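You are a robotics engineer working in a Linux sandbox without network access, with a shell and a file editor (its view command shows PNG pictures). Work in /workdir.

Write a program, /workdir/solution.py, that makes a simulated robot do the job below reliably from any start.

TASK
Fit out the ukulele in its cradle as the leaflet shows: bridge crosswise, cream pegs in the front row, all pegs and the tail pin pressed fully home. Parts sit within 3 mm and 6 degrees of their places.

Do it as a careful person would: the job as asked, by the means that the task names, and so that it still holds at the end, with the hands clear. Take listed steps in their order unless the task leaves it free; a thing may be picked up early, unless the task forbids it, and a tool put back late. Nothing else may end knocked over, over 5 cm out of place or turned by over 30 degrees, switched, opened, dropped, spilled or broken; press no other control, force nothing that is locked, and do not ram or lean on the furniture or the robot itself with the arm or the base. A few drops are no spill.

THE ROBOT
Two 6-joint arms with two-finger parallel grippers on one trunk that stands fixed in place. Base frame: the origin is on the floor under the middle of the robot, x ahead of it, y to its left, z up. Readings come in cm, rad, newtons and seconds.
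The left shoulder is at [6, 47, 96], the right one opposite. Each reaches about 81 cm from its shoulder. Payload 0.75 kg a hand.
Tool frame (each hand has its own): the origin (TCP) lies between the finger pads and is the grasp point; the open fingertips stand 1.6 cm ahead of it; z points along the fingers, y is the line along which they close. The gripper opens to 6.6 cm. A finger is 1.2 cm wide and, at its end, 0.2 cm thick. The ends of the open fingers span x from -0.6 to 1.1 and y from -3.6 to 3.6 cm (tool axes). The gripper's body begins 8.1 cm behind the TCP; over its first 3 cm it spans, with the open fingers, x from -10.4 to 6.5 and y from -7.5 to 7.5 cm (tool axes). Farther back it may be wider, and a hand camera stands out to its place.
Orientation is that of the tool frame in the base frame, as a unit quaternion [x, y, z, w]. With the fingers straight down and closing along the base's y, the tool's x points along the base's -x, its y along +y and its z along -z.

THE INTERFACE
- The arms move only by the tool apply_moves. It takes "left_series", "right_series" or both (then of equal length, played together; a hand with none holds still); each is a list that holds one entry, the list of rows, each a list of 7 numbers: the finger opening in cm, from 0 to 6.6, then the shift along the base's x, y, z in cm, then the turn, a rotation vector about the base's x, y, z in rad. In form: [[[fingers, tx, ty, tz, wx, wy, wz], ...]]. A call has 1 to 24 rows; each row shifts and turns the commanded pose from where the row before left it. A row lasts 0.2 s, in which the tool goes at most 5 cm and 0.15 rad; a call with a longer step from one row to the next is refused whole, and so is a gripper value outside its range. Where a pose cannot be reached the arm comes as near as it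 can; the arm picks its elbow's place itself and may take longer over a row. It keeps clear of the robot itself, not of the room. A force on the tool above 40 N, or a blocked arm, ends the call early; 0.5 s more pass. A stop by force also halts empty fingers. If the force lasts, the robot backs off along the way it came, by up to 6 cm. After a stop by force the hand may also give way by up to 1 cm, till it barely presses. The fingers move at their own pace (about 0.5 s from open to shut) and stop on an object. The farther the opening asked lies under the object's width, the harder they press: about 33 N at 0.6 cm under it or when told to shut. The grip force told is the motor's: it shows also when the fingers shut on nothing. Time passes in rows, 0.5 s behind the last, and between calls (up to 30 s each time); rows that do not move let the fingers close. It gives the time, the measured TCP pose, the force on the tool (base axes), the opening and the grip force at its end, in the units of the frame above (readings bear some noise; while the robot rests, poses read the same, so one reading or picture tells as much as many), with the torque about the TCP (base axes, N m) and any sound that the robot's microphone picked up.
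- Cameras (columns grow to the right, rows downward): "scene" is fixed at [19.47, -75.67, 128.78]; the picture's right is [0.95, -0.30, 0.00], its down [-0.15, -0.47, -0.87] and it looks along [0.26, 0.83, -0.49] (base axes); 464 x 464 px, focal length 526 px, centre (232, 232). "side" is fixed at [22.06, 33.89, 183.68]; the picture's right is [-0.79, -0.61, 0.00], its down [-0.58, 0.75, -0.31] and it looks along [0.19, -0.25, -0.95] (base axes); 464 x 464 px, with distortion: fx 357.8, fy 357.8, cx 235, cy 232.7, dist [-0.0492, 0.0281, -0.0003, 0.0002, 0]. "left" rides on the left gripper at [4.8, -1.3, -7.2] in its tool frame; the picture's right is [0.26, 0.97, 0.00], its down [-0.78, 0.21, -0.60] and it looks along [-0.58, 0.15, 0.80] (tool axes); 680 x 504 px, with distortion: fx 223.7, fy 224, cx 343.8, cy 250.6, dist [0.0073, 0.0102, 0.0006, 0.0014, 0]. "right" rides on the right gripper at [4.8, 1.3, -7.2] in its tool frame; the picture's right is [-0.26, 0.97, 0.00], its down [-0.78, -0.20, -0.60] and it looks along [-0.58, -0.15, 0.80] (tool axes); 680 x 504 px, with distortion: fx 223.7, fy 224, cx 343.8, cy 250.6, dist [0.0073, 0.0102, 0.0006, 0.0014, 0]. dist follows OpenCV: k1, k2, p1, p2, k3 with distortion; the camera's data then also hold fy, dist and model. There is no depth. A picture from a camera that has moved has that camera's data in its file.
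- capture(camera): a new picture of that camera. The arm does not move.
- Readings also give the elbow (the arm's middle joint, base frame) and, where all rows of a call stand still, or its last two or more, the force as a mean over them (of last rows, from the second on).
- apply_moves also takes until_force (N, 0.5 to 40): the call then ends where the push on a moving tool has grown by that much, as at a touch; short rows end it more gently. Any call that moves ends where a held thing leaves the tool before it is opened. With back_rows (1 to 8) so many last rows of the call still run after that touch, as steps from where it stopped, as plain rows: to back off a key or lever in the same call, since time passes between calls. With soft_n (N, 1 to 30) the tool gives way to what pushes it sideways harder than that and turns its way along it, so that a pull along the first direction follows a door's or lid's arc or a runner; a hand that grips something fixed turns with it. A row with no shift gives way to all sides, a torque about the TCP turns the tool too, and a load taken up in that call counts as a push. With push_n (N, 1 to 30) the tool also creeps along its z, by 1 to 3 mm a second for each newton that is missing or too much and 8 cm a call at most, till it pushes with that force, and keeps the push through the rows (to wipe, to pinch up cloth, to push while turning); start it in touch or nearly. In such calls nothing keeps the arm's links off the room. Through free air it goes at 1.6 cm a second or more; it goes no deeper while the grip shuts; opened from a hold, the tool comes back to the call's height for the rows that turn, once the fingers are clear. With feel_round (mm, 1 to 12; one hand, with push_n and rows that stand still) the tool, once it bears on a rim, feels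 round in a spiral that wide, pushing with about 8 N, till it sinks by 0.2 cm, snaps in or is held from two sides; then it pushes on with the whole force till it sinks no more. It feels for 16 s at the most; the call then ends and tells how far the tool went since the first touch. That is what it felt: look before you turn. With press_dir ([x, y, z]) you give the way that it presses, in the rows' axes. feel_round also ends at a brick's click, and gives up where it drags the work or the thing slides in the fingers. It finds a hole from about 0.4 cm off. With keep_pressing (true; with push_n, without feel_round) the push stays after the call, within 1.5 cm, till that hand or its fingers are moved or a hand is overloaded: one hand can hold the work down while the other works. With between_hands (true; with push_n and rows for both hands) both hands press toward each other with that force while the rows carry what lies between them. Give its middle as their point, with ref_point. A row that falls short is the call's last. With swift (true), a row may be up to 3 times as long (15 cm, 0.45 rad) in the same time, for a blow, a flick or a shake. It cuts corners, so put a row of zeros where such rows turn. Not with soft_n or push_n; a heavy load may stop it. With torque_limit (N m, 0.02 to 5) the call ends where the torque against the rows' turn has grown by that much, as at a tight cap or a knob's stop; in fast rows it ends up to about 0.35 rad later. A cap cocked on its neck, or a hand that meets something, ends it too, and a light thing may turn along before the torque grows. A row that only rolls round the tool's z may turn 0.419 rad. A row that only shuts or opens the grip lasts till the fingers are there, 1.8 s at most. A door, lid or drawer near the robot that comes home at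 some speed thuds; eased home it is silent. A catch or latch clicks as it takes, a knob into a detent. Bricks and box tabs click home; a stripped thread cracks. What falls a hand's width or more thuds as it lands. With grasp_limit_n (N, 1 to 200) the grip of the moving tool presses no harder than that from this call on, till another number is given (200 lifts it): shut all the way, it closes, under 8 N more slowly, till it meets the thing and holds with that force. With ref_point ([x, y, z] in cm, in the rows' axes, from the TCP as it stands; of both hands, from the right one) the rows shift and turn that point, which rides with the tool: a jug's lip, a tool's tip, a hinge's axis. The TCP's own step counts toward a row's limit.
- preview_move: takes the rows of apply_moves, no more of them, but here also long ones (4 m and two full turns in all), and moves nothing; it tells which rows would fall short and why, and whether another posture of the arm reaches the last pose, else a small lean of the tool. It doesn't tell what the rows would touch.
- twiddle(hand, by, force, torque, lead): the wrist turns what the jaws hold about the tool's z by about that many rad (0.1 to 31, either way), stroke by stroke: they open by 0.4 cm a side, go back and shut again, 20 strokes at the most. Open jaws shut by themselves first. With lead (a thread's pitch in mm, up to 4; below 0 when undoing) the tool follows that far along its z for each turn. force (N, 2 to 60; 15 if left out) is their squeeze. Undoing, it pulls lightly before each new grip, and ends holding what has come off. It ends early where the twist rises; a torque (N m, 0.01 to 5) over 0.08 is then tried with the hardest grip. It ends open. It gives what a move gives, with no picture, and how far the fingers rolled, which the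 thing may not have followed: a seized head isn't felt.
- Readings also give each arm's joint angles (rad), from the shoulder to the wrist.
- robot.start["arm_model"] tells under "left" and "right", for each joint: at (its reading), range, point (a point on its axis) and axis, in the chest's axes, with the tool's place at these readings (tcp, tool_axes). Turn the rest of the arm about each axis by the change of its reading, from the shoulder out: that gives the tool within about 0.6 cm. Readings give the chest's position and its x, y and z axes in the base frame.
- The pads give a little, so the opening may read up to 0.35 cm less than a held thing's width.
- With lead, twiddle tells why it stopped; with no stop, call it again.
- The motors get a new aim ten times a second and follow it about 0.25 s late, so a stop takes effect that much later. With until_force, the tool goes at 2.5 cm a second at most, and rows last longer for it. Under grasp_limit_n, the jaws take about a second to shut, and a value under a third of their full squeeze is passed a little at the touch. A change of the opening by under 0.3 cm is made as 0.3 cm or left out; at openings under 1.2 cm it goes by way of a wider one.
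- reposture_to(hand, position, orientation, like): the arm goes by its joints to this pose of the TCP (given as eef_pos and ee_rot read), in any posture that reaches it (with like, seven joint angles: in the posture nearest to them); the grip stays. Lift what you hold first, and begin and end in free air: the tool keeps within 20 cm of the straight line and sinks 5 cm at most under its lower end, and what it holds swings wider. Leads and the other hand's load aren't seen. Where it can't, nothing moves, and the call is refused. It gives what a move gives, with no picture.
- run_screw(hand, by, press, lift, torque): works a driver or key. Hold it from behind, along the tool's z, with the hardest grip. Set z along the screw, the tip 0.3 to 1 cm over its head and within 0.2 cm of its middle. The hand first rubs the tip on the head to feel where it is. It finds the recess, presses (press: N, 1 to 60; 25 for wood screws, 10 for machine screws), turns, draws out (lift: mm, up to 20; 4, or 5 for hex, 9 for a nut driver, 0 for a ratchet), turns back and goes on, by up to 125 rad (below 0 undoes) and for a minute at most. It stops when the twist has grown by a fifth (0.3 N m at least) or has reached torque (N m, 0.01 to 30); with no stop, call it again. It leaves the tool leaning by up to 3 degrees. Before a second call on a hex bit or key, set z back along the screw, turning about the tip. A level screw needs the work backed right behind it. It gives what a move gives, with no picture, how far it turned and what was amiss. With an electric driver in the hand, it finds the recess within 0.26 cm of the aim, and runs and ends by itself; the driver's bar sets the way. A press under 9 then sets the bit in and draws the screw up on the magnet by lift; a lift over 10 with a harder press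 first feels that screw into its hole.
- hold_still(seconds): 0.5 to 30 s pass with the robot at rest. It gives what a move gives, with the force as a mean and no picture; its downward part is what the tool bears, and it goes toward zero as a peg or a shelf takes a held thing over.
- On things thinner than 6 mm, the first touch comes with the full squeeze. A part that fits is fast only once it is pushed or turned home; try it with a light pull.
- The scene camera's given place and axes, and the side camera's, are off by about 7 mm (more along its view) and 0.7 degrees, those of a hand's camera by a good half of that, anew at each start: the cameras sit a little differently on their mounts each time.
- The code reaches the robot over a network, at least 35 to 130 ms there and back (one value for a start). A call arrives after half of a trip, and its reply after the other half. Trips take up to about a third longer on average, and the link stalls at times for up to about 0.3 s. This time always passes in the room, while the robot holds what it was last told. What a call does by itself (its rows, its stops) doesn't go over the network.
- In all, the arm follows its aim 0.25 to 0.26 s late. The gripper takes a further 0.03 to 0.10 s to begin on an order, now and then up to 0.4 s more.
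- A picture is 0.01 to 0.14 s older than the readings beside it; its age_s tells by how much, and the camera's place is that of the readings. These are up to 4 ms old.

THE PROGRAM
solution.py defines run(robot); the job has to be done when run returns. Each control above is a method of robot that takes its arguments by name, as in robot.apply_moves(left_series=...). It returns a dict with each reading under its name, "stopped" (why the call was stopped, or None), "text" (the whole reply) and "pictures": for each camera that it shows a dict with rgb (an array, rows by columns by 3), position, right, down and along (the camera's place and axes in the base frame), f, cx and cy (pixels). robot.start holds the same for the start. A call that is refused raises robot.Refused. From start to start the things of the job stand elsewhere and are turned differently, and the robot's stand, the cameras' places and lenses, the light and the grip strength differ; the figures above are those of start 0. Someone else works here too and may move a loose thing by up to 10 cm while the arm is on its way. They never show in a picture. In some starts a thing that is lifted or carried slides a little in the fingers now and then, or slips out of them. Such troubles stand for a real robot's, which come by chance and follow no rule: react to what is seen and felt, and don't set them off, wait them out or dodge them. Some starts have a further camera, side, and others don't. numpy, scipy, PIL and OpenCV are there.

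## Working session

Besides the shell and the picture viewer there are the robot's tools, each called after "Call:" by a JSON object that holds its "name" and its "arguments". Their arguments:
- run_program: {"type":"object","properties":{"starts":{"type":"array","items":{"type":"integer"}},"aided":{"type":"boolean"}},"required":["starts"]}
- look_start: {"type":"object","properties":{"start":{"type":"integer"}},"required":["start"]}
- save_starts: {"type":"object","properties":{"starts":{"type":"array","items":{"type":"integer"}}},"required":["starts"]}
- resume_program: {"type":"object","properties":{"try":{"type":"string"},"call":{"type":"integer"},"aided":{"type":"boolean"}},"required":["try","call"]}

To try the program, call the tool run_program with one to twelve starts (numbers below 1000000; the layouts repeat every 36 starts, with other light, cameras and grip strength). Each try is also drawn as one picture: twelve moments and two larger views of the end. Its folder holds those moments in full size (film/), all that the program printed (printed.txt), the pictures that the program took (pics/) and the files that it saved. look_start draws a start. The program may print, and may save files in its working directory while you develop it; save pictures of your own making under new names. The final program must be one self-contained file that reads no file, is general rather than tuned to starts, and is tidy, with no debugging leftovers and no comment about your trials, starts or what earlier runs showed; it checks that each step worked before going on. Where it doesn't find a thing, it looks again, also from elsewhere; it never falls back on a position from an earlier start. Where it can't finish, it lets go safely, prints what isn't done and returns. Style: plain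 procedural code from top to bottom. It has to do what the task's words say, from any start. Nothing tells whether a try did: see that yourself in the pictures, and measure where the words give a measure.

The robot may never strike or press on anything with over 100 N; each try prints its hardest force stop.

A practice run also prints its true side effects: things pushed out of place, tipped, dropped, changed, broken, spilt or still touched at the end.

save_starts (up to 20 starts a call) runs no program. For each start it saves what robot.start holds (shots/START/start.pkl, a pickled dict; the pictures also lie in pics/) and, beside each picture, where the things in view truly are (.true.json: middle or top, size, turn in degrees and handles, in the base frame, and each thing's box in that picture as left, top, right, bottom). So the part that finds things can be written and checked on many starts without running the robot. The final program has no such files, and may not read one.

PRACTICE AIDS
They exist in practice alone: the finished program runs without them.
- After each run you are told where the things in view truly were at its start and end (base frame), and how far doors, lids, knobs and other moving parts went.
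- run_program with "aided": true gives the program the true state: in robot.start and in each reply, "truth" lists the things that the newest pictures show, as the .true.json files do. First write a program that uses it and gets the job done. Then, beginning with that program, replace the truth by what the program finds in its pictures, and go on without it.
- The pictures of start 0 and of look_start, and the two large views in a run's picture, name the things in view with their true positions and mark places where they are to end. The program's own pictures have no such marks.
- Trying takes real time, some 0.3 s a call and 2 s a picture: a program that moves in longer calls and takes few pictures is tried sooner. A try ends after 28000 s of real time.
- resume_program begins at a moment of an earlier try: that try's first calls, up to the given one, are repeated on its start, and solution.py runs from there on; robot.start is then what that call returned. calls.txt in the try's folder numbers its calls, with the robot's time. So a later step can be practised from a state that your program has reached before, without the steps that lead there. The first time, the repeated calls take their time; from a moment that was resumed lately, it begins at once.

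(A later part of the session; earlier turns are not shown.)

```bash
cd /workdir && cat src/00_head.py src/50_arm.py src/60_plan.py
```

```text
"""Fits out the Tahitian ukulele in its cradle, in the order of the leaflet."""
import cv2
import numpy as np
from scipy.spatial import ConvexHull
from scipy.spatial.transform import Rotation

# ---------------------------------------------------------------- the arms
# A joint rests short of its aim by its sag and friction. That lag is learnt for either way of moving and added to the aim.

LAGS = np.array([[0, -1.1, -0.5, 0, 0, 0], [0.11, 1.05, 0.45, 0.15, 0.25, 0.14]]).T * DEG
LAG_DOUBT = np.array([[0.1, 0.4, 0.4, 0.15, 0.2, 0.15], [0.05, 0.25, 0.15, 0.08, 0.1, 0.08]]).T * DEG
LAG_SCATTER = np.array([0.1, 0.16, 0.19, 0.14, 0.18, 0.16]) * DEG
LAG_DRIFT = np.array([0.01, 0.05, 0.06, 0.04, 0.06, 0.05]) * DEG
STIFFNESS = np.array([100, 265, 300, 40, 75, 15]) * 100.0
WIDE_OPEN = 6.6
LEAST_BEND = 0.4
WAIST, SHOULDER, PITCH, ROLL = FINE_JOINTS = [0, 1, 4, 5]


def camera_pose(picture):
    u, _, v = np.linalg.svd(np.array([picture["right"], picture["down"], picture["along"]]).T)
    return pose(picture["position"], u @ v)


def add_arm(world, hand):
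    start = world["robot"].start
    links, q = links_of(start, hand), np.array(start[hand + "_joint angles"])[TURNING]
    mount = inv(tool_at(links, q)) @ camera_pose(start["pictures"][hand])
    arm = add_thing(world, hand, links=links, q=q, aim=q, lags=LAGS.copy(), lag_cov=LAG_DOUBT[..., None] ** 2 * np.eye(2), opening=WIDE_OPEN,
                    width=start[hand + "_width"], mount=mount, told_mount=mount, looked_from=q, astray=True)
    put(world, arm, tool_at(links, q), spread(0.5, 3))
    return arm


def misreading(arm):
    return twist_to(tool_at(arm["links"], arm["q"]), arm["local"])


def as_read(arm, T):
    """What the arm reads when its tool is truly at T (one pose or a stack)."""
    error, T = misreading(arm), np.array(T)
    T[..., :3, 3] -= error[:3]
    T[..., :3, :3] = turn(-error[3:]) @ T[..., :3, :3]
    return T


def note_joints(arm, q):
    arm.update(local=twisted(tool_at(arm["links"], q), misreading(arm)), q=q)


def note(world, reply):
    """Takes in a reply. The tool's place is read more finely than the joints, and so refines them."""
    for arm in world["arms"]:
        q = np.array(reply[arm["name"] + "_joint angles"])[TURNING]
        T, points, axes = skeleton(arm["links"], q)
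        note_joints(arm, q + np.linalg.pinv(np.cross(axes, T[:3, 3] - points).T, 0.1) @ (reply[arm["name"] + "_eef_pos"] - T[:3, 3]))
        arm["width"] = reply[arm["name"] + "_width"]
    world["heard"] += str(reply.get("heard"))


def lag_terms(arm, q, way):
    """What sag and friction count for in the lags of joints that have moved that way. The shoulder's grow with the reach."""
    reach = np.linalg.norm((tool_at(arm["links"], q)[:3, 3] - arm["links"]["shoulder"])[:2])
    return np.c_[np.ones(6), way] * np.array([1, reach / 50, 1, 1, 1, 1])[:, None]


def learn_lags(arm, way):
    terms = lag_terms(arm, arm["q"], way)
    for j in np.flatnonzero(way):
        cov, miss = arm["lag_cov"][j], arm["aim"][j] - arm["q"][j] - terms[j] @ arm["lags"][j]
        gain = cov @ terms[j] / max(terms[j] @ cov @ terms[j] + LAG_SCATTER[j] ** 2, abs(miss) * LAG_SCATTER[j] / 2)
        arm["lags"][j] += gain * miss
        cov -= np.outer(gain, terms[j] @ cov)


def send(world, arm, aims, **options):
    """Plays joint aims, a row each. True if they all ran."""
    rows = []
    for aim in aims:
        step = twist_to(tool_at(arm["links"], arm["aim"]), tool_at(arm["links"], aim))
        count = int(max(np.linalg.norm(step[:3]) / 4.8, np.linalg.norm(step[3:]) / 0.14)) + 1
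        rows += [[float(arm["opening"]), *(step / count).tolist()]] * count
        arm["aim"] = aim
    for first in range(0, len(rows), 24):
        reply = world["robot"].apply_moves(**{arm["name"] + "_series": [rows[first:first + 24]]}, **options)
        note(world, reply)
        if reply["stopped"] or any("out of reach" in key for key in reply):
            for other in world["arms"]:
                other.update(aim=other["q"] + (lag_terms(other, other["q"], [0, -0.7, -0.7, 0, 0, 0]) * other["lags"]).sum(1), astray=True)
            return False
    return True


def bearing_down(arm, newtons):
    """How far the aim has to lie beyond the joints for the fingertips to press straight down with that force."""
    T, points, axes = skeleton(arm["links"], arm["q"])
    return np.cross(axes, carry(T, FINGERTIP) - points) @ (-newtons * UP) / STIFFNESS


def follow(world, arm, path, free=True, newtons=0):
    """Takes the joints along a path, ending with that push, for which the shoulder is never aimed upward.
    In free air the lags are learnt from where the joints come to rest."""
    last, run, aims = arm["q"], np.zeros(6), []
    for k, q in enumerate(path):
        step = (q - last) * (np.abs(q - last) > 0.05 * DEG)
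        last, run = last + step, step + run * (step * run >= 0)
        way = np.sign(run)
        if newtons:
            way[SHOULDER] = max(way[SHOULDER], 0)
        lag = (lag_terms(arm, q, way) * arm["lags"]).sum(1)
        aims += [] if aims else [arm["q"] + lag]
        aims.append(q + lag + bearing_down(arm, newtons * (k + 1) / len(path)))
    arm["lag_cov"][:, 0, 0] += LAG_DRIFT ** 2 * np.linalg.norm(np.abs(np.diff([arm["q"], *path], axis=0)).sum(0)) / DEG
    ran = send(world, arm, aims + aims[-1:])
    if ran and free and not arm["astray"]:
        learn_lags(arm, np.sign(run) * (np.abs(run) > 0.3 * DEG))
    return ran


def relax(world, arm):
    """Takes the push off whatever the hand bears on."""
    if not arm["astray"]:
        follow(world, arm, [arm["q"]], free=False)


def path_through(arm, goals, pace):
    """Joint angles along straight lines through true poses of the tool, eased at each of them."""
    links, path = arm["links"], [arm["q"]]
    for goal in goals:
        a, b = path[-1], joints_for(links, as_read(arm, goal))
        A, B = tool_at(links, a), tool_at(links, b)
        count = 1 + int(np.ceil(1.5 * max(np.linalg.norm(B[:3, 3] - A[:3, 3]) / pace, np.abs(b - a).max() / 0.12)))
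        for share in np.arange(1, count + 1) / count:
            share = share * share * (3 - 2 * share)
            path.append(joints_for(links, pose(A[:3, 3] + share * (B[:3, 3] - A[:3, 3]), tool_at(links, a + share * (b - a))[:3, :3])))
    return [within_reach(links, q, LEAST_BEND) for q in path[1:]]


def move(world, arm, *goals, pace=3.5, free=True, newtons=0):
    return follow(world, arm, path_through(arm, goals, pace), free, newtons)


def steer(world, arm, goal, within, free=True):
    """Moves till the readings have the tool at the goal."""
    for _ in range(4):
        if not move(world, arm, goal, pace=1.0, free=free) or np.linalg.norm(arm["local"][:3, 3] - goal[:3, 3]) < within:
            break


def regain(world, arm):
    """After a stop the commanded pose is unknown: sets it anew, in free air."""
    for _ in range(3):
        if not arm["astray"]:
            return
        aim = within_reach(arm["links"], joints_for(arm["links"], shifted(tool_at(arm["links"], arm["q"]), 1.5 * UP)), 0.6)
        T = tool_at(arm["links"], aim)
        try:
            note(world, world["robot"].reposture_to(hand=arm["name"], position=T[:3, 3].tolist(), like=np.insert(aim, 2, 0).tolist(),
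                                                    orientation=Rotation.from_matrix(T[:3, :3]).as_quat().tolist()))
            arm.update(aim=aim, astray=False)
        except world["robot"].Refused:
            send(world, arm, [aim + [0, -0.15, 0.2, 0, 0, 0]])


def fingers_to(world, arm, opening):
    arm["opening"] = float(np.clip(opening, 0, WIDE_OPEN))
    return send(world, arm, [arm["aim"]] * 3)


def look(world, arm):
    """A picture of the hand's camera, by which the hand is placed against the ukulele if that shows."""
    picture = world["robot"].capture(camera=arm["name"])["pictures"][arm["name"]]
    note_joints(arm, joints_for(arm["links"], camera_pose(picture) @ inv(arm["told_mount"])))
    gone = twist_to(tool_at(arm["links"], arm["looked_from"]), tool_at(arm["links"], arm["q"]))
    far = np.linalg.norm(gone[:3]) + 8 * np.linalg.norm(gone[3:])
    loosen(world, arm, spread(min(0.05 + 0.025 * far, 0.5), min(0.15 + 0.07 * far, 1.5)))
    arm["looked_from"] = arm["q"]
    view = dict(read_picture(picture), arm=arm, pose=arm["local"] @ arm["mount"], fingers=fingers_shape(arm["width"]))
    if arm["mount"] is arm["told_mount"]:
        find_mount(world, view)
    arm["placed"] = locate(world, view, world["things"]["ukulele"], 0.55, spread(0.7, 2.5), loose=arm)
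    return view


def find_mount(world, view):
    """Places the camera on its hand by the fingers in its picture."""
    arm = view["arm"]
    found = fit(dict(view, pose=arm["told_mount"]), view["fingers"], np.eye(4), lever(spread(0.35, 0.4), -arm["told_mount"][:3, 3]))
    if found["share"] > 0.7:
        arm["mount"] = inv(found["pose"]) @ arm["told_mount"]
        view["pose"] = arm["local"] @ arm["mount"]
        loosen(world, arm, spread(0.4, 0.4))


def pointing(arm, x, y, z, tilt, swing=0.5):
    """The tool at a place, leaning by that many degrees: straight ahead (swing 0), or away from its shoulder (swing 1)."""
    bearing = np.arctan2(*(np.array([x, y]) - arm["links"]["shoulder"][:2])[::-1])
    return pose([x, y, z], about(2, swing * bearing) @ about(1, (180 - tilt) * DEG))


# ---------------------------------------------------------------- choosing hand, grip and way

AWKWARD, HOPELESS = 12.0, 50.0
FINGER_ROOM = 0.5


def gripper_points(opening):
    """Points on the gripper in the tool's frame, and the room that each needs below it."""
    fingers = [(x, side * (opening / 2 + share * (0.18 + 0.44 * back)), 1.6 - back) for back in (0, 0.5, 1.2, 2.2, 3.5, 5, 7)
               for x in np.linspace(-0.165 - 0.36 * back, 0.84 + 0.2 * back, 3 + int(back)) for share in (0, 1) for side in (-1, 1)]
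    body = [(x, y, z) for x in np.linspace(-10.4, 6.5, 9) for y in np.linspace(-7.5, 7.5, 8) for z in (-8.1, -15)]
    points = np.array(fingers + body)
    return points, 0.12 * (1.6 - points[:, 2])


def widened(heights, by):
    size = 2 * int(round(by / MAP_STEP)) + 1
    return cv2.dilate(heights, cv2.getStructuringElement(cv2.MORPH_ELLIPSE, (size, size)))


def headroom(heights, tools, points, room):
    """The least gap under the points of each of a stack of tools."""
    placed = np.einsum("nij,kj->nki", tools[:, :3, :3], points) + tools[:, None, :3, 3]
    return (placed[..., 2] - under(heights, placed) - room).min(1)


def strain(arm, tools):
    """How awkward each of a stack of tool poses is for the arm."""
    wrist = tools[..., 0, 3] - arm["links"]["hand"] * tools[..., 0, 2]
    total = np.maximum((23 - wrist) / 1.5, 0) ** 2 + HOPELESS * (wrist < 19)
    for q in (joints_for(arm["links"], tools), joints_for(arm["links"], as_read(arm, tools))):
        inside = np.minimum(q - arm["links"]["limits"][:, 0], arm["links"]["limits"][:, 1] - q).min(-1)
        excess = [(0.95 - q[..., 2]) / 0.3, (0.6 - q[..., 2]) / 0.08, (0.7 - q[..., 4]) / 0.3, (0.3 - q[..., 4]) / 0.04, (np.abs(q[..., 3]) - 0.7) / 0.7,
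                  (np.abs(q[..., 3]) - 1.4) / 0.1, (np.abs(q[..., 5]) - 1.2) / 1.5, (0.2 - inside) / 0.05]
        total = total + sum(np.maximum(e, 0) ** 2 for e in excess) / 2 + HOPELESS * ((q[..., 2] < 0.3) | (q[..., 4] < 0.2))
    return total


def grips_of(part, tumbled):
    """Poses of the tool in the part's frame, the width that each pinches, and its drawback.
    The fingers had better reach past the axis of a round part, which they would else squeeze away."""
    grips = []
    for point, closing, width, drawback in part["pinches"]:
        for y in (closing, -closing):
            for tilt in range(-180, 180, 5) if tumbled else range(-60, 61, 5):
                axes = turn(-y * tilt * DEG) @ np.c_[np.cross(y, -UP), y, -UP]
                past = 0.35 * is_round(part) * axes[:, 2] * [1, 1, 0]
                grips.append((pose(point + past - axes @ FINGERTIP, axes), width, drawback))
                if is_round(part):
                    grips.append((pose(point - axes @ FINGERTIP, axes), width, drawback + 0.1 + 25 * past @ past))
    return [np.array(column) for column in zip(*grips)]


def twins(part, T):
    return np.array([T @ spin("z", degrees) for degrees in range(0, 360, part["alike"])])


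def grip_costs(arm, grips, poses, heights, spare):
    """The cost of each grip on a part at each pose, with the fingers that much wider open than the part."""
    tools = poses[:, None] @ grips[0]
    tilt, skewed = np.arcsin(np.clip(-tools[..., 2, 0], -1, 1)) / DEG, np.abs(tools[..., 2, 1])
    excess = [(tilt - 12) / 42, (12 - tilt) / 25, (tilt - 35) / 17, (-20 - tilt) / 3, (skewed - 0.12) / 0.2]
    costs = strain(arm, tools) + sum(np.maximum(e, 0) ** 2 for e in excess) + HOPELESS * ((tools[..., 2, 2] > -0.45) | (skewed > 0.4))
    for width in np.unique(grips[1]):
        rows = (costs < HOPELESS) & (grips[1] == width)
        for by, gap in ((0.2, 0.0), (0.6, 0.2)) if rows.any() else ():
            room = headroom(widened(heights, by), tools[rows], *gripper_points(min(width + spare, WIDE_OPEN)))
            costs[rows] += np.minimum((np.maximum(gap - room, 0) / 0.1) ** 2, 2 * HOPELESS if gap == 0 else 1.5)
    return costs


def outward(arm, T):
    return unit((T[:3, 3] - arm["links"]["shoulder"]) * [1, 1, 0])


def far_side(arm, part, seat):
    """From a seat's middle toward its edge or corner that is farthest from the shoulder, in the seat's axes."""
    way = outward(arm, seat) @ seat[:3, :3]
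    return (way if is_round(part) else np.sign(way)) * [1, 1, 0]


def canted(arm, part, seat, cant, points):
    """The part at its seat with its far side dipped by the cant, raised till the lowest of the points is level with the seat."""
    T = pose(axes=turn(np.cross(UP, far_side(arm, part, seat) * [*cant, 0]) * DEG))
    return seat @ shifted(T, -carry(T, points)[:, 2].min() * UP)


def seatings(arm, part):
    """The ways in which an arm may bring a part into its seat."""
    return [dict(pose=canted(arm, part, seat, cant, corners_of(part["form"])), cant=cant, drawback=1.5 * k)
            for seat in twins(part, place_of(part["host"]) @ part["seat"] @ pose((0.05 if part["slotted"] else 0.25) * UP))
            for k, cant in enumerate(part["cants"])]


def goal_costs(arm, grips, goals, heights):
    costs = grip_costs(arm, grips, np.array([goal["pose"] for goal in goals]), heights, FINGER_ROOM)
    return costs + [[goal["drawback"]] for goal in goals]


def plan_transfer(world, part, goals=None, start=None):
    """The best hand and grip to take the part from where it is, or from the start, to its seat or to one of the goals.
    Grips that were tried before cost more."""
    heights, starts, plans = height_map(world, part), twins(part, place_of(part) if start is None else start), []
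    grips = grips_of(part, lean(starts[0]) > 45)
    for arm in world["arms"]:
        ends = goals or seatings(arm, part)
        picks, places = grip_costs(arm, grips, starts, heights, 2 * FINGER_ROOM), goal_costs(arm, grips, ends, heights)
        for tool in part["tried"]:
            picks += np.exp(-((starts[:, None] @ grips[0] - tool)[..., :3, :3] ** 2).sum((-1, -2)) / 0.15)
        total = picks.min(0) + places.min(0) + grips[2]
        k = total.argmin()
        plans.append(dict(arm=arm, grip=grips[0][k], width=grips[1][k], cost=total[k], start=starts[picks[:, k].argmin()],
                          goal=ends[places[:, k].argmin()]["pose"]))
    return min(plans, key=lambda plan: plan["cost"])


def best_goal(world, part, goals):
    """The goal that suits the grip in which the part is held."""
    grips = inv(part["local"])[None], np.array([part["pinched"]])
    return goals[goal_costs(part["hand"], grips, goals, height_map(world, part)).argmin()]


def reach_for(arms, point):
    """The arm that best puts its fingertips on a point, and the most upright pose in which it does so with ease."""
    tilts, options = np.arange(0, 55, 5), []
    for arm in arms:
        tools = np.array([pointing(arm, *point, tilt, 1) @ pose(-FINGERTIP) for tilt in tilts])
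        costs = strain(arm, tools) + (tilts / 25) ** 2
        options.append((costs.min(), arm, tools[costs.argmin()]))
    return min(options, key=lambda option: option[0])[1:]


def travel(world, arm, goal, load=None):
    """Takes the hand to the goal, as high over the things as it and its load need."""
    regain(world, arm)
    points, room = gripper_points(arm["width"])
    if load is not None:
        corners = carry(load["local"], corners_of(load["form"]))
        points, room = np.r_[points, corners], np.r_[room, np.zeros(len(corners))]
    heights, here, best = widened(height_map(world, load), 1.5), arm["local"], None
    for level in max(here[2, 3], goal[2, 3]) + np.array([0, 2, 4, 7, 11, 16]):
        way = [shifted(T, (level - T[2, 3]) * UP) for T in (here, goal)]
        path = path_through(dict(arm, q=joints_for(arm["links"], as_read(arm, way[0])), local=way[0]), way[1:], 1.5)
        tools = np.array([twisted(tool_at(arm["links"], q), misreading(arm)) for q in path])
        gap = min(headroom(heights, tools, points, room).min(), 1.5)
        if best is None or gap > best[0] + 0.1:
            best = gap, [T for T, end in zip(way, (here, goal)) if level - end[2, 3] > 0.5]
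        if gap >= 1.5:
            break
    return move(world, arm, *best[1], goal)
```

```bash
cd /workdir && cat src/35_things.py; cat dev/hooks.py; cat lg.sh; ls; ls -d tries/* 2>/dev/null | tail -15
```

```text
# ---------------------------------------------------------------- the things of the job (cm)

# The ukulele's frame: the middle of the sound hole on the top face, y toward the tail.
HALF_BODY = np.array([[1.31, 10.54], [2.92, 10.26], [4.39, 9.63], [5.78, 8.57], [6.83, 7.08], [7.68, 5.47], [8.14, 3.41],
                      [8.33, 1.2], [8.31, -1.02], [7.83, -3.04], [7.08, -5.52], [5.88, -8.11], [5.12, -10.37], [4.55, -12.34],
                      [3.43, -14.69], [2.36, -16.59], [2.2, -18.0], [2.11, -25.0], [2.11, -31.89], [2.78, -33.09],
                      [3.72, -34.65], [3.85, -37.0], [3.95, -41.0], [3.97, -44.61], [3.45, -45.83], [2.53, -46.48], [1.38, -46.9]])
TOP_HEIGHT = 3.8
TAIL_HOLE, NUT_SLOT, DOWELS = 8.3, -31.85, (-14.5, -27.5)
MEDALLION_PITS = [(2.7, -8.5), (-2.7, -8.5)]
PEG_ROWS, PEG_COLUMNS = {"black": 2.3, "cream": -2.3}, (-35.5, -38.5, -41.5, -44.5)
FINGERTIP = np.array([0.34, 0.0, 1.6])


def mirrored(half):
    return np.r_[half[::-1], half * [-1, 1]]


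def ukulele_shape():
    edges = [marks(mirrored(HALF_BODY), -0.1, 4, "orange", "table", 0.3, -1), marks(mirrored(HALF_BODY), -2.5, 4, "orange", "any", 0.1, 1),
             marks(circle(0.43, 0, TAIL_HOLE, 16), 0, 0.85, "ink", "orange"), marks(oblong(3.66, 0.87, 0, NUT_SLOT), 0, 0.85, "ink", "orange", 0.5),
             marks(circle(5.05, n=48), 0, 0.5, "any", "orange", 0.3, -1)]
    for k in range(36):
        angles, radii = (10 * k + np.array([-4.18, 0, 4.18])) * DEG, np.array([5.47, 6.59, 5.47])
        edges.append(marks(np.c_[radii * np.cos(angles), radii * np.sin(angles)], 0, 0.5, "ink", "orange", closed=False))
    edges += [marks(circle(0.435, x, y, 16), 0, 0.85, "ink", "orange") for x in PEG_ROWS.values() for y in PEG_COLUMNS]
    edges += [marks(circle(1.45, x, y), 0, 1.5, "any", "orange", 0.5, -1) for x, y in MEDALLION_PITS]
    solids = [prism(mirrored(HALF_BODY[a:b]) * [0.97, 1], -2.5, -0.1, "orange", 0) for a, b in ((15, 19), (0, 16), (18, 27))]
    solids += [prism(circle(4.6), -1, -0.09, "ink", 0)] + [lathe([(0.3, 0), (0.3, 0.66), (0.19, 0.9)], "cream", 1, 0, y) for y in DOWELS]
    return shape(solids, edges)


def fingers_shape(width):
    """The two fingers at that opening, in the tool's frame."""
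    wedge = np.array([(0.84, 0, 1.6), (-0.165, 0, 1.6), (0.84, 0.18, 1.6), (-0.165, 0.18, 1.6), (1.9, 0.55, -3.75), (1.9, 2.55, -3.75),
                      (-2.69, 0.71, -5.45), (-2.69, 2.85, -5.45), (1.57, 0.7, -5.45), (1.57, 2.5, -5.45)])
    bulge = [(1.8, -3.75), (2.32, -4.27), (2.58, -4.85), (2.45, -5.45), (1.8, -5.85), (1.8, -9), (-2.8, -9), (-2.8, -5.3), (-0.3, -3.8)]
    root = np.array([(x, y, z) for x, z in bulge for y in (0.15 - 0.1 * z, 3.1)])
    return shape([solid(points * [1, side, 1] + [0, side * width / 2, 0], "black", weight)
                  for side in (-1, 1) for points, weight in ((wedge, 1), (root, 0))])


def peg_shape(paint):
    return shape([lathe([(0.3, 0), (0.4, 0.15), (0.4, 1.35)], paint, 0.2), lathe([(0.68, 1.35), (0.68, 1.56)], paint), lathe([(0.36, 1.56), (0.36, 2.39)], paint),
                  lathe([(0.64, 2.39), (0.8, 2.54), (0.8, 3.62), (0.58, 3.9)], paint)])


def pin_shape():
    return shape([lathe([(0.3, 0), (0.4, 0.15), (0.4, 1.35)], "brass", 0.3), lathe([(0.75, 1.35), (0.75, 1.57)], "brass", 0.6),
                  lathe([(0.45, 1.57), (0.9, 1.96), (0.9, 2.87), (0.6, 3.18)], "brass")],
                 [marks(circle(radius), z, 0.8, "brass", "brass", 0.6, wall) for radius, z, wall in ((0.6, 3.18, 0), (0.9, 2.87, 1), (0.9, 1.96, 1))], 0.82)


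def medallion_shape():
    angles = np.arange(7, 18) * np.pi / 6
    petal = np.c_[0.72 + 0.45 * np.cos(angles), 0.26 * np.sin(angles)]
    return shape([prism(circle(0.9), 1.3, 1.401, "petal", 0), lathe([(1.4, 0), (1.4, 1.2), (1.23, 1.4)], "shell", 0.5)],
                 [marks(petal @ about(2, k * np.pi / 3)[:2, :2], 1.4, 0.5, "petal", closed=False) for k in range(6)])


def soundboard_shape():
    return shape([prism(oblong(5.4, 1.8), 0.6, 1.8, "brown", 1.5), prism(circle(5, n=48), 0, 0.6, "wood", 0.7)],
                 [marks(oblong(4.47, 0.48), 1.8, 0.48, "ink", weight=0.5)])


def fretboard_shape():
    holes = [marks(circle(0.345, 0, y, 12), 0.8, 0.69, "any", "brown", 2) for y in (6.65, -6.35)]
    frets = [21.47 - 31.72 * 2 ** (-k / 12) for k in (1, *range(3, 13), 14, 15)]
    sides = [marks(np.array([[-1.9, y - side * 0.07], [1.9, y - side * 0.07]])[::-side], 0.82, 0.3, "brown", weight=0.3, closed=False)
             for y in frets for side in (-1, 1)]
    return shape([prism(oblong(4.2, 20.4), 0, 0.8, "brown")], holes + sides)


def rack_shape():
    return shape([prism(oblong(9.43, 23.9), 0, 1.75, "wood")])


def block_shape():
    return shape([prism(oblong(6, 10), 0, 1.0, "wood")], [marks(oblong(3.65, 0.9, 0, y), 1.0, 0.9, "any", "wood", 0.2) for y in (-3, 3)])


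def leaflet_shape():
    """The room behind the ukulele in which the leaflet leans back."""
    return shape([solid([(x, y, z - TOP_HEIGHT) for x, z in ((10, 0), (24, 27), (45, 27), (45, 0)) for y in (-56, 14)], "any", 0)])


def across(axis, width, heights, drawback=0.0):
    return [(np.array([0, 0, z]), np.eye(3)["xy".index(axis)], width, drawback + 0.3 * k) for k, z in enumerate(heights)]


# What is known of each kind of thing:
#   form, raised     its shape, and how far over the table it rests
#   lies, slant      the ways it can lie (turn about x, and the turn about z after which it looks the same), and how unevenly
#   pinches          where to take it (point, closing direction, width, drawback)
#   alike            the step between turns that fit its seat alike
#   foot, depth      the points that go into its seat, and how deep
#   slotted          whether that seat is a slot, on whose end it may ride
#   lookout          from where to look at the seat before the part hides it
#   cants, lead      by how many degrees to dip its far side along x and y, and how far short of the seat to land it
#   bearing          how far below to aim while it bears on the rim
#   entry, home      from what depth on it is caught, and how near the bottom it counts as home
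#   pushes, presses  the forces (and rockings) with which to push it in from the grip, and those with which to press it from above
LOOSE_FIT = dict(depth=0.6, bearing=0.1, entry=0.06, home=0.27, slotted=False, pushes=(), presses=(6, 10))
PUSH_FIT = dict(lies=[(0, 15), (83, 360), (180, 15)], alike=15, foot=at_height(circle(0.3, n=8), 0), depth=1.35, cants=[(0, 0)], lead=(0, 0),
                bearing=0.5, entry=0.2, home=-np.inf, slotted=False, pushes=((7, ()), (14, (-1.2, 1.0))), presses=(19, 22, 25, 22, 25, 28, 22, 25, 28, 30))
KINDS = {
    "ukulele": dict(form=ukulele_shape(), lies=[(0, 360)], raised=TOP_HEIGHT - 2.5),
    "rack": dict(form=rack_shape(), lies=[(0, 180)]),
    "block": dict(form=block_shape(), lies=[(0, 180)]),
    "soundboard": dict(LOOSE_FIT, form=soundboard_shape(), lies=[(0, 180)], alike=180, foot=at_height(circle(5), 0), cants=[(1.8, 1.8)], lead=(0.25, 0.25),
                       pinches=across("y", 1.8, [1.1]) + across("x", 5.4, [1.1], 2.0)),
    "fretboard": dict(LOOSE_FIT, form=fretboard_shape(), lies=[(0, 180)], alike=360, raised=0.4, slant=(0.4, 3, 10), lookout=(-4.5, 0, 0),
                      foot=np.array([[0, 6.65, 0], [0, -6.35, 0]]), depth=0.9, cants=[(0, 0), (-5, 0), (-10, 0)], lead=(0.03, 0.03), bearing=0.4, entry=0.19,
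                      pinches=[(np.array([0, y, 0.4]), np.eye(3)[0], 4.2, (y / 6) ** 2) for y in range(-8, 9, 2)]),
    "nut": dict(LOOSE_FIT, form=shape([prism(oblong(3.6, 0.8), 0, 1.8, "ebony")]), lies=[(0, 180), (90, 180)], alike=180,
                foot=at_height(oblong(3.6, 0.8), 0), cants=[(4, 4)], lead=(0.4, 0.13), slotted=True,
                pinches=across("y", 0.8, [1.1, 1.35, 1.55, 1.7]) + across("x", 3.6, [1.1, 1.4], 0.6)),
    "saddle": dict(LOOSE_FIT, form=shape([prism(oblong(4.4, 0.4), 0, 1.9, "cream")]), lies=[(0, 180), (90, 180)], alike=180,
                   foot=at_height(oblong(4.4, 0.4), 0), cants=[(3.5, 6)], lead=(0.4, 0.12), slotted=True,
                   pinches=across("y", 0.4, [1.2]) + across("x", 4.4, [1.2], 0.6)),
    "medallion": dict(LOOSE_FIT, form=medallion_shape(), lies=[(0, 60), (90, 360), (180, 15)], alike=15, foot=at_height(circle(1.4), 0), cants=[(6, 6)], lead=(0.25, 0.25),
                      pinches=across("x", 2.8, [0.85])),
    "tail pin": dict(PUSH_FIT, form=pin_shape(), pinches=across("x", 1.8, [2.2])),
    "cream peg": dict(PUSH_FIT, form=peg_shape("cream"), pinches=across("x", 1.6, [2.75])),
    "black peg": dict(PUSH_FIT, form=peg_shape("ebony"), pinches=across("x", 1.6, [2.75])),
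}


def is_round(part):
    return part["alike"] <= 15




import pickle, time, traceback
LOG, MOVES, CLOCK, BUDGET = [], [], [0.0], dict(looks=450, wall=3600)
_look, _fit, _run = look, fit, run
OUT = open("log.txt", "w")
def fmt(a):
    return " ".join(str(np.round(x, 2).tolist() if isinstance(x, np.ndarray) else round(float(x), 2) if isinstance(x, (float, np.floating)) else x) for x in a)
def say(*a):
    OUT.write("%d " % (len(LOG) - 1) + fmt(a) + "\n"); OUT.flush()
def snapshot(world):
    return {n: place_of(t) for n, t in world["things"].items() if known(t)}
def close_log(world):
    if LOG and "after" not in LOG[-1]:
        LOG[-1]["after"] = snapshot(world); LOG[-1]["cam"] = LOG[-1].pop("view")["pose"]
        pickle.dump(LOG[-1], open("look%03d.pkl" % (len(LOG) - 1), "wb")); LOG[-1] = dict(after=0)
class Spy:
    def __init__(s, robot): s.robot, s.start, s.Refused, s.calls = robot, robot.start, robot.Refused, 0
    def __getattr__(s, name):
        def call(**k):
            r = getattr(s.robot, name)(**k); s.last = r; s.calls += 1; CLOCK[0] = r.get("time", CLOCK[0])
            extra = {k: v for k, v in r.items() if not k.startswith(("left_", "right_", "chest")) and k not in ("text", "pictures", "time", "truth", "taken", "stops so far") and "allow a turn" not in k and v is not None}
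            if extra: say("call", s.calls, name, str(extra)[:300])
            return r
        return call
def look(world, arm):
    close_log(world)
    if len(LOG) > BUDGET["looks"] or time.time() - T0 > BUDGET["wall"]: raise RuntimeError("budget")
    LOG.append(dict(fits=[], hand=arm["name"], width=arm["width"], before=snapshot(world), call=world["robot"].calls))
    view = _look(world, arm); r = world["robot"].last
    pic = dict(r["pictures"][arm["name"]]); pic["rgb"] = cv2.imencode(".png", pic["rgb"])[1]
    LOG[-1].update(picture=pic, view=view, q=arm["q"], truth=r.get("truth"))
    return view
def fit(view, form, T, cov, others=(), start=None, tries=3):
    f = _fit(view, form, T, cov, others, start, tries)
    if LOG and "fits" in LOG[-1]:
        kind = [k for k, v in KINDS.items() if v["form"] is form]
        LOG[-1]["fits"].append((kind[0] if kind else "fingers", T, cov, f))
    return f
_send, SENDS = send, []
def send(world, arm, aims, **o):
    close_log(world)
    r = _send(world, arm, aims, **o); SENDS.append((len(LOG), arm["name"], arm["aim"], arm["q"], len(aims))); arm["force"] = np.array(world["robot"].last[arm["name"] + "_contact_force"])
    return r
def shares():
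    return " ".join("%s %.2f/%d" % (k[:3], f["share"], f["count"]) for k, _, _, f in LOG[-1].get("fits", [])[-3:])
_follow = follow
def follow(world, arm, path, free=True, newtons=0):
    rec = dict(hand=arm["name"], q0=arm["q"], aim0=arm["aim"], path=np.array(path), lags=arm["lags"].copy(), free=free, newtons=newtons, look=len(LOG), astray=arm["astray"])
    r = _follow(world, arm, path, free, newtons)
    MOVES.append(dict(rec, q=arm["q"], aim=arm["aim"], ran=r, force=arm["force"], links=arm["links"]))
    return r
def where(part):
    if not known(part) or not known(part["host"]): return ["?"]
    S = seat_of(part, part["depth"]); d = twist_to(S, place_of(part)); o = outward(part["hand"], S); B = np.array([o, np.cross(UP, o), UP])
    if part["kind"] in ("nut", "saddle"): B = np.array([np.sign(S[0, 0]) * S[:3, 0], np.sign(S[1, 1]) * S[:3, 1], UP])
    return ["%+.2f %+.2f" % tuple((B @ d[:3])[:2]), "h %+.2f %+.2f" % (over_rim(part).min(), over_rim(part).max()), "r %+.1f %+.1f %+.1f" % tuple(B @ d[3:] / DEG)]
def traced(name, tell):
    inner = globals()[name]
    def outer(world, *a, **k):
        c = world["robot"].calls; r = inner(world, *a, **k); say(name, *tell(r, world["robot"].calls - c, *a)); return r
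    globals()[name] = outer
traced("see_held", lambda r, n, p: [*where(p), "F", p["hand"]["force"].round(0).astype(int), "w", p["hand"]["width"], (inv(p["hand"]["local"]) @ place_of(p))[:3, 3], shares()])
traced("see_standing", lambda r, n, a, p: [r, place_of(p)[:3, 3] if known(p) else None, shares()])
traced("line_up", lambda r, n, p, *a: [n, *where(p)])
traced("sink", lambda r, n, p, by, *a: [by, *where(p), p["hand"]["force"].round(0).astype(int)])
traced("inspect", lambda r, n, v, p: [p["name"], r, "proud", proud(p), *where(p), shares()])
traced("enter", lambda r, n, p, c: ["-----", p["name"], r, n])
traced("push_in", lambda r, n, p: [n, *where(p)])
traced("press", lambda r, n, p, f: [f])
traced("pick", lambda r, n, p, pl: [p["name"], r, pl["arm"]["name"], "cost", pl["cost"], "w", pl["width"], "tilt", np.arcsin(-(pl["goal"] @ pl["grip"])[2, 0]) / DEG, "relay" in pl])
traced("set_down", lambda r, n, p, g: [r, g[0]["pose"][:3, 3], place_of(p)[:3, 3] if known(p) else None, lean(place_of(p)) if known(p) else None, shares()])
traced("find", lambda r, n, p: [p["name"], r, *([place_of(p)[:3, 3], lean(place_of(p))] if r else [])])
traced("survey", lambda r, n, *a: [n])
traced("fit_part", lambda r, n, p: ["=====", p["name"], r, n, "calls; now", WORLD[0]["robot"].calls, "t", CLOCK[0], "cpu", time.process_time(), "wall", time.time() - T0])
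WORLD, T0, _set_up = [], time.time(), set_up
def set_up(robot):
    WORLD.append(_set_up(Spy(robot))); return WORLD[0]
def run(robot):
    try: _run(robot)
    except Exception: print(traceback.format_exc()[-500:] if "budget" not in traceback.format_exc() else "budget")
    close_log(WORLD[0]); pickle.dump(MOVES, open("moves.pkl", "wb")); pickle.dump(SENDS, open("sends.pkl", "wb"))
    print(len(LOG), "looks", WORLD[0]["robot"].calls, "calls", round(CLOCK[0]), "s; wall", round(time.time() - T0))
#!/bin/bash
# lg.sh RUNDIR FROM TO [pattern]
awk -v a=${2:--1} -v b=${3:-9999} '$1>=a && $1<=b' /workdir/runs/$1/log.txt | grep -E "${4:-.}" | sed -E 's/, / /g; s/-0\.0([] ])/0\1/g; s/ 0\.0([] ])/ 0\1/g; s/apply_moves //; s/see_held/H/; s/see_standing/S/' | cut -c1-${W:-170}
b.sh
crops.py
dev
dv.py
e1.py
e10.py
e2.py
e3.py
e4.py
e5.py
e6.py
e7.py
e8.py
e9.py
ed.py
eng.py
eng0.py
explib.py
expo.npy
hu.py
hues.pkl
lg.sh
lv.py
m1.py
m10.py
m2.py
m3.py
m4.py
m5.py
m6.py
m7.py
m8.py
m9.py
med.pkl
mkres.py
mont.py
pics
pins.pkl
pk.py
plot.py
runs
shots
sm.py
solution.py
src
src_ctx10
src_ctx5
src_ctx6
src_ctx7
src_ctx8
start0
t.py
t1.py
t10.py
t11.py
t12.py
t13.py
t14.py
t15.py
t16.py
t17.py
t18.py
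t19.py
t2.py
t20.py
t21.py
t22.py
t23.py
t24.py
t25.py
t26.py
t27.py
t28.py
t29.py
t3.py
t30.py
t31.py
t32.py
t33.py
t34.py
t35.py
t36.py
t37.py
t38.py
t39.py
t4.py
t40.py
t41.py
t42.py
t43.py
t44.py
t45.py
t46.py
t47.py
t48.py
t49.py
t5.py
t50.py
t51.py
t52.py
t53.py
t54.py
t6.py
t6b.py
t7.py
t8.py
t9.py
two.sh
uk.pkl
v
ws.py
```

```bash
cd /workdir && ls runs | tail -15; cat t53.py t54.py; cat mkres.py; cat dev/y4.py; ./lg.sh 031_start116 95 125 | grep -v sink
```

```text
027_start59
027_start67
027_start72
027_start73
031_start100
031_start104
031_start107
031_start109
031_start115
031_start116
031_start130
031_start135
031_start142
031_start153
032_start109
"""ukulele pose estimate over a run"""
from lv import *
run=sys.argv[1]; n=len(glob.glob(f'runs/{run}/look*.pkl')); last=None
for k in range(n):
    D=pickle.load(open(f'runs/{run}/look{k:03d}.pkl','rb')); f=[x for x in D['fits'] if x[0]=='ukulele']
    if 'ukulele' in D['after'] and k%int(sys.argv[2])==0:
        U=D['after']['ukulele']; A=D['after'][D['hand']]
        print(k,D['hand'][0],U[:3,3].round(2),'head',carry(U,[0,-40,0]).round(2),'tool',A[:3,3].round(1),'%.2f/%d'%(f[-1][3]['share'],f[-1][3]['count']) if f else '')
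"""tilt of the ukulele as read by the camera's told pose"""
from lv import *
def tilt(run,k):
    D=pickle.load(open(f'runs/{run}/look{k:03d}.pkl','rb'))
    if 'ukulele' not in D['after']: return None
    U=camera_pose(D['picture'])@inv(D['cam'])@D['after']['ukulele']; return D['hand'][0],U
if __name__=='__main__':
  for run in sys.argv[1:]:
    L=open(f'runs/{run}/log.txt').read().split('\n'); ks=[int(l.split()[0]) for l in L if 'enter ----- tail pin' in l]; e=[int(l.split()[0]) for l in L if '===== tail pin' in l][0]
    print(run[4:],' '.join('%d:%.2f'%(k,np.degrees(tilt(run,k)[1][2,1])) for k in range(ks[-1]-4,min(e+1,ks[-1]+8))))
"""mkres.py RUN LOOK SCRIPT: builds a solution.py that goes on from that look of a run; SCRIPT defines go(world)"""
from lv import *
import base64, subprocess
run,k,script=sys.argv[1],int(sys.argv[2]),sys.argv[3]
M=pickle.load(open(f'runs/{run}/moves.pkl','rb')); S=pickle.load(open(f'runs/{run}/sends.pkl','rb'))
D=pickle.load(open(f'runs/{run}/look{k:03d}.pkl','rb')); arms={}
for h in ('left','right'):
    m=[m for m in M if m['hand']==h and m['look']<=k][-1]; s=[s for s in S if s[1]==h and s[0]<=k][-1]
    for j in range(k,-1,-1):
        d=pickle.load(open(f'runs/{run}/look{j:03d}.pkl','rb'))
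        if d['hand']==h: break
    arms[h]=dict(links=m['links'],lags=m['lags'],q=D['q'] if h==D['hand'] else s[3],aim=s[2],mount=inv(d['after'][h])@d['cam'],told_mount=inv(tool_at(m['links'],d['q']))@camera_pose(d['picture']),width=D['width'] if h==D['hand'] else 6.6)
blob=base64.b64encode(pickle.dumps(dict(arms=arms,after=D['after'],hand=D['hand']))).decode()
open('/tmp/res.py','w').write('''
import base64
STATE = pickle.loads(base64.b64decode("%s"))
def add_arm(world, hand):
    a = STATE["arms"][hand]
    arm = add_thing(world, hand, **a, lag_cov=(LAG_DOUBT[..., None] / 2) ** 2 * np.eye(2), opening=a["width"], looked_from=a["q"], astray=True, parked=hand != STATE["hand"], force=np.zeros(3), placed=True)
    put(world, arm, STATE["after"][hand], spread(0.1, 0.3))
    return arm
def _run(robot):
    world = set_up(robot); th = world["things"]; A = STATE["after"]; world["begun"] = True
    put(world, th["table"], A["table"], spread([0, 0, 0.03], 0))
    for n, t in th.items():
        if "form" in t and n in A:
            on = th["table"]
            if "host" in t:
                if t["host"]["name"] in A and np.linalg.norm((A[t["host"]["name"]] @ t["seat"] - A[n])[:3, 3]) < 0.8: on = t["host"]; t.update(done=True, hand=th[STATE["hand"]])
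                elif "kept" in t and t["kept"][0]["name"] in A and np.linalg.norm((A[t["kept"][0]["name"]] @ t["kept"][1] - A[n])[:3, 3]) < 0.5: on = t["kept"][0]; on["stocked"] = True
            put(world, t, A[n], spread(0.05, 0.3), on)
    go(world)
def true_of(world, word):
    return [(t["centre"], t.get("tilt"), t.get("turn")) for t in world["robot"].last.get("truth") or [] if word in t["name"]]
''' % blob)
subprocess.run(['./b.sh','dev/hooks.py','/tmp/res.py',script]); print('resume at call',D['call']+1)

def tr(world):
    r = world["robot"].capture(camera="side")
    return [(t["name"][-6:], t["centre"]) for t in r["truth"] if "nut" in t["name"] or "pin" in t["name"]]
def go(world):
    th = world["things"]; part = th["tail pin"]; arm = th["left"]; regain(world, arm)
    inspect(world, look(world, arm), part); print("before", tr(world))
    top = corners_of(part["form"])[:, 2].max() * UP
    arm, tool = reach_for(world["arms"], carry(place_of(part), top)); axes = tool[:3, :3]
    tip = axes @ (FINGERTIP - [np.clip(8 * axes[2, 0], -0.45, 0.45), 0, 0]); arm["opening"] = 0
    travel(world, arm, pose(carry(place_of(part), top) + 2 * UP - tip, axes)); look(world, arm)
    steer(world, arm, pose(carry(place_of(part), top) + 0.5 * UP - tip, axes), 0.12); look(world, arm)
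    for n in (7, 11, 14, 17, 19, 22):
        move(world, arm, pose(carry(seat_of(part, 0.2), top) - tip, axes), pace=0.3, free=False, newtons=n)
        print(n, world["robot"].last.get("heard"), tr(world)); base = arm["aim"].copy()
        for d in (-1.2, 1.0):
            end = base + d * DEG * np.eye(6)[PITCH]; send(world, arm, [*np.linspace(arm["aim"], end, 9)[1:], end]); print("  rock", d, world["robot"].last.get("heard"), tr(world))
        relax(world, arm); print("  relaxed", tr(world))
95 S True [44.68 -35.56 74.43] cre 0.00/0 cre 0.00/0 tai 0.80/68
96 H -63.54 -24.97 h -0.51 -0.51 r -0.1 -0.4 +0.0 F [0 1 -10] w 1.63 [0.64 0 3.65] uku 0.37/36 uku 0.64/37 tai 0.81/67
96 pick tail pin True right cost 0.03 w 1.8 tilt 10.0 True
97 H -41.53 -0.93 h -1.45 -1.44 r +1.1 +0.0 +0.0 F [3 4 4] w 1.63 [0.64 -0.01 3.67] uku 0.83/22 tai 0.67/52 tai 0.72/57
98 H -41.72 -1.08 h -3.02 -3.01 r +0.4 -0.3 0 F [3 2 4] w 1.63 [0.64 0 3.67] uku 0.86/25 tai 0.71/55 tai 0.72/55
99 set_down True [38.0 -4.0 74.03] [38.06 -4.13 73.74] 1.43 uku 0.81/81 tai 0.71/57 tai 0.71/57
100 S True [38.01 -4.15 73.77] tai 0.00/0 tai 0.00/0 tai 0.67/51
101 S True [38.01 -4.15 73.78] uku 0.68/67 tai 0.73/68 tai 0.73/68
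102 H -12.35 -39.76 h -1.10 -1.09 r -0.1 -0.6 +0.0 F [-2 3 -9] w 1.63 [0.83 0 3.68] uku 0.74/62 tai 0.68/56 tai 0.70/59
102 pick tail pin True left cost 0.01 w 1.8 tilt 10.07 False
103 H -0.08 -0.25 h +5.98 +5.98 r -0.9 +0.0 0 F [-1 -1 2] w 1.63 [0.84 -0.02 3.67] uku 0.85/354 tai 0.72/63 tai 0.68/61
104 H -0.00 +0.02 h +1.74 +1.74 r +0.3 -0.1 0 F [6 -1 6] w 1.63 [0.85 -0.03 3.66] uku 0.82/284 tai 0.74/69 tai 0.78/71
105 H +0.16 -0.01 h +0.59 +0.60 r +0.1 +0.1 0 F [-23 5 2] w 1.63 [0.85 -0.03 3.66] uku 0.81/284 tai 0.76/69 tai 0.81/72
105 line_up 2 +0.16 -0.01 h +0.59 +0.60 r +0.1 +0.1 -0.0
106 H +0.01 -0.08 h -0.40 -0.38 r -0.5 +1.1 0 F [-22 4 0] w 1.63 [0.84 -0.03 3.67] uku 0.77/243 tai 0.72/61 tai 0.71/60
107 H +0.04 -0.04 h -1.33 -1.33 r -0.1 +0.2 0 F [-4 1 -2] w 1.63 [0.83 -0.03 3.66] uku 0.79/201 tai 0.73/64 tai 0.75/64
108 H -0.08 -0.02 h -1.30 -1.30 r +0.1 +0.1 0 F [-7 2 -5] w 1.63 [0.83 -0.03 3.67] uku 0.77/193 tai 0.62/53 tai 0.63/54
108 push_in 8 -0.08 -0.02 h -1.30 -1.30 r +0.1 +0.1 -0.0
108 enter ----- tail pin True 22
109 inspect tail pin True proud 0.1 -0.00 -0.00 h -1.26 -1.25 r -0.3 -0.1 +0.0 uku 0.86/395 tai 0.94/79
111 call 526 {'heard': 'snap'}
111 press 19
112 inspect tail pin True proud 0.03 -0.00 -0.01 h -1.33 -1.32 r +0.7 -0.5 0 uku 0.90/719 tai 0.94/81
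112 fit_part ===== tail pin True 95 calls; now 530 t 858.5 cpu 110.99 wall 978.87
113 S True [46.46 23.52 74.04] uku 0.82/342 med 0.90/137 med 0.90/137
114 S True [46.45 23.52 74.04] uku 0.73/145 med 0.86/132 med 0.86/132
115 H -19.82 -0.49 h -0.95 -0.93 r +0.3 +0.2 +0.0 F [14 -4 -10] w 2.64 [1.03 -0.02 2.21] uku 0.69/182 uku 0.74/219 med 0.84/127
115 pick medallion 1 True left cost 0.87 w 2.8 tilt 29.0 False
116 H -0.28 +0.01 h +4.98 +5.28 r -0.6 +6.3 +0.0 F [-23 13 0] w 2.64 [1.03 -0.02 2.22] uku 0.93/748 med 0.86/127
117 H -0.03 -0.06 h +1.79 +2.09 r -0.2 +6.1 +0.1 F [6 -2 5] w 2.64 [1.03 -0.02 2.23] uku 0.96/710 med 0.77/117 med 0.77/115
118 H -0.16 -0.09 h +0.78 +1.07 r 0 +6.1 +0.1 F [6 -5 5] w 2.64 [1.02 -0.02 2.24] uku 0.97/677 med 0.75/117 med 0.79/120
118 line_up 2 -0.16 -0.09 h +0.78 +1.07 r 0 +6.1 +0.1
119 H -0.04 +0.01 h -0.50 -0.22 r -0.1 +5.9 +0.1 F [-13 7 6] w 2.64 [1.03 -0.02 2.24] uku 0.96/641 med 0.83/98
119 push_in 3 +0.02 +0.02 h -0.56 -0.28 r -0.1 +5.7 +0.1
119 enter ----- medallion 1 True 16
120 inspect medallion 1 True proud 0.2 -0.00 -0.02 h -0.46 -0.40 r +0.2 -1.0 +0.0 uku 0.93/677 med 0.94/116
120 fit_part ===== medallion 1 True 34 calls; now 564 t 907.0 cpu 115.64 wall 1037.7
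121 S True [37.62 40.33 74.03] uku 0.43/49 med 0.90/128 med 0.90/128
122 S True [37.62 40.32 74.03] uku 0.51/24 med 0.90/137 med 0.90/137
123 H -31.79 +10.93 h -0.93 -0.89 r -0.8 -0.3 +0.0 F [-3 -1 -11] w 2.64 [0.77 -0.02 2.49] uku 0.06/4 uku 0.59/40 med 0.95/143
123 pick medallion 2 True left cost 0.59 w 2.8 tilt 14.09 False
124 H -0.38 -0.24 h +4.89 +5.26 r +0.0 +7.6 +0.1 F [-22 14 -2] w 2.64 [0.76 -0.02 2.51] uku 0.92/1101 med 0.88/123
125 H +0.06 +0.04 h +1.63 +1.89 r -0.2 +5.3 +0.1 F [4 -3 6] w 2.64 [0.76 -0.03 2.52] uku 0.96/873 med 0.88/119
```

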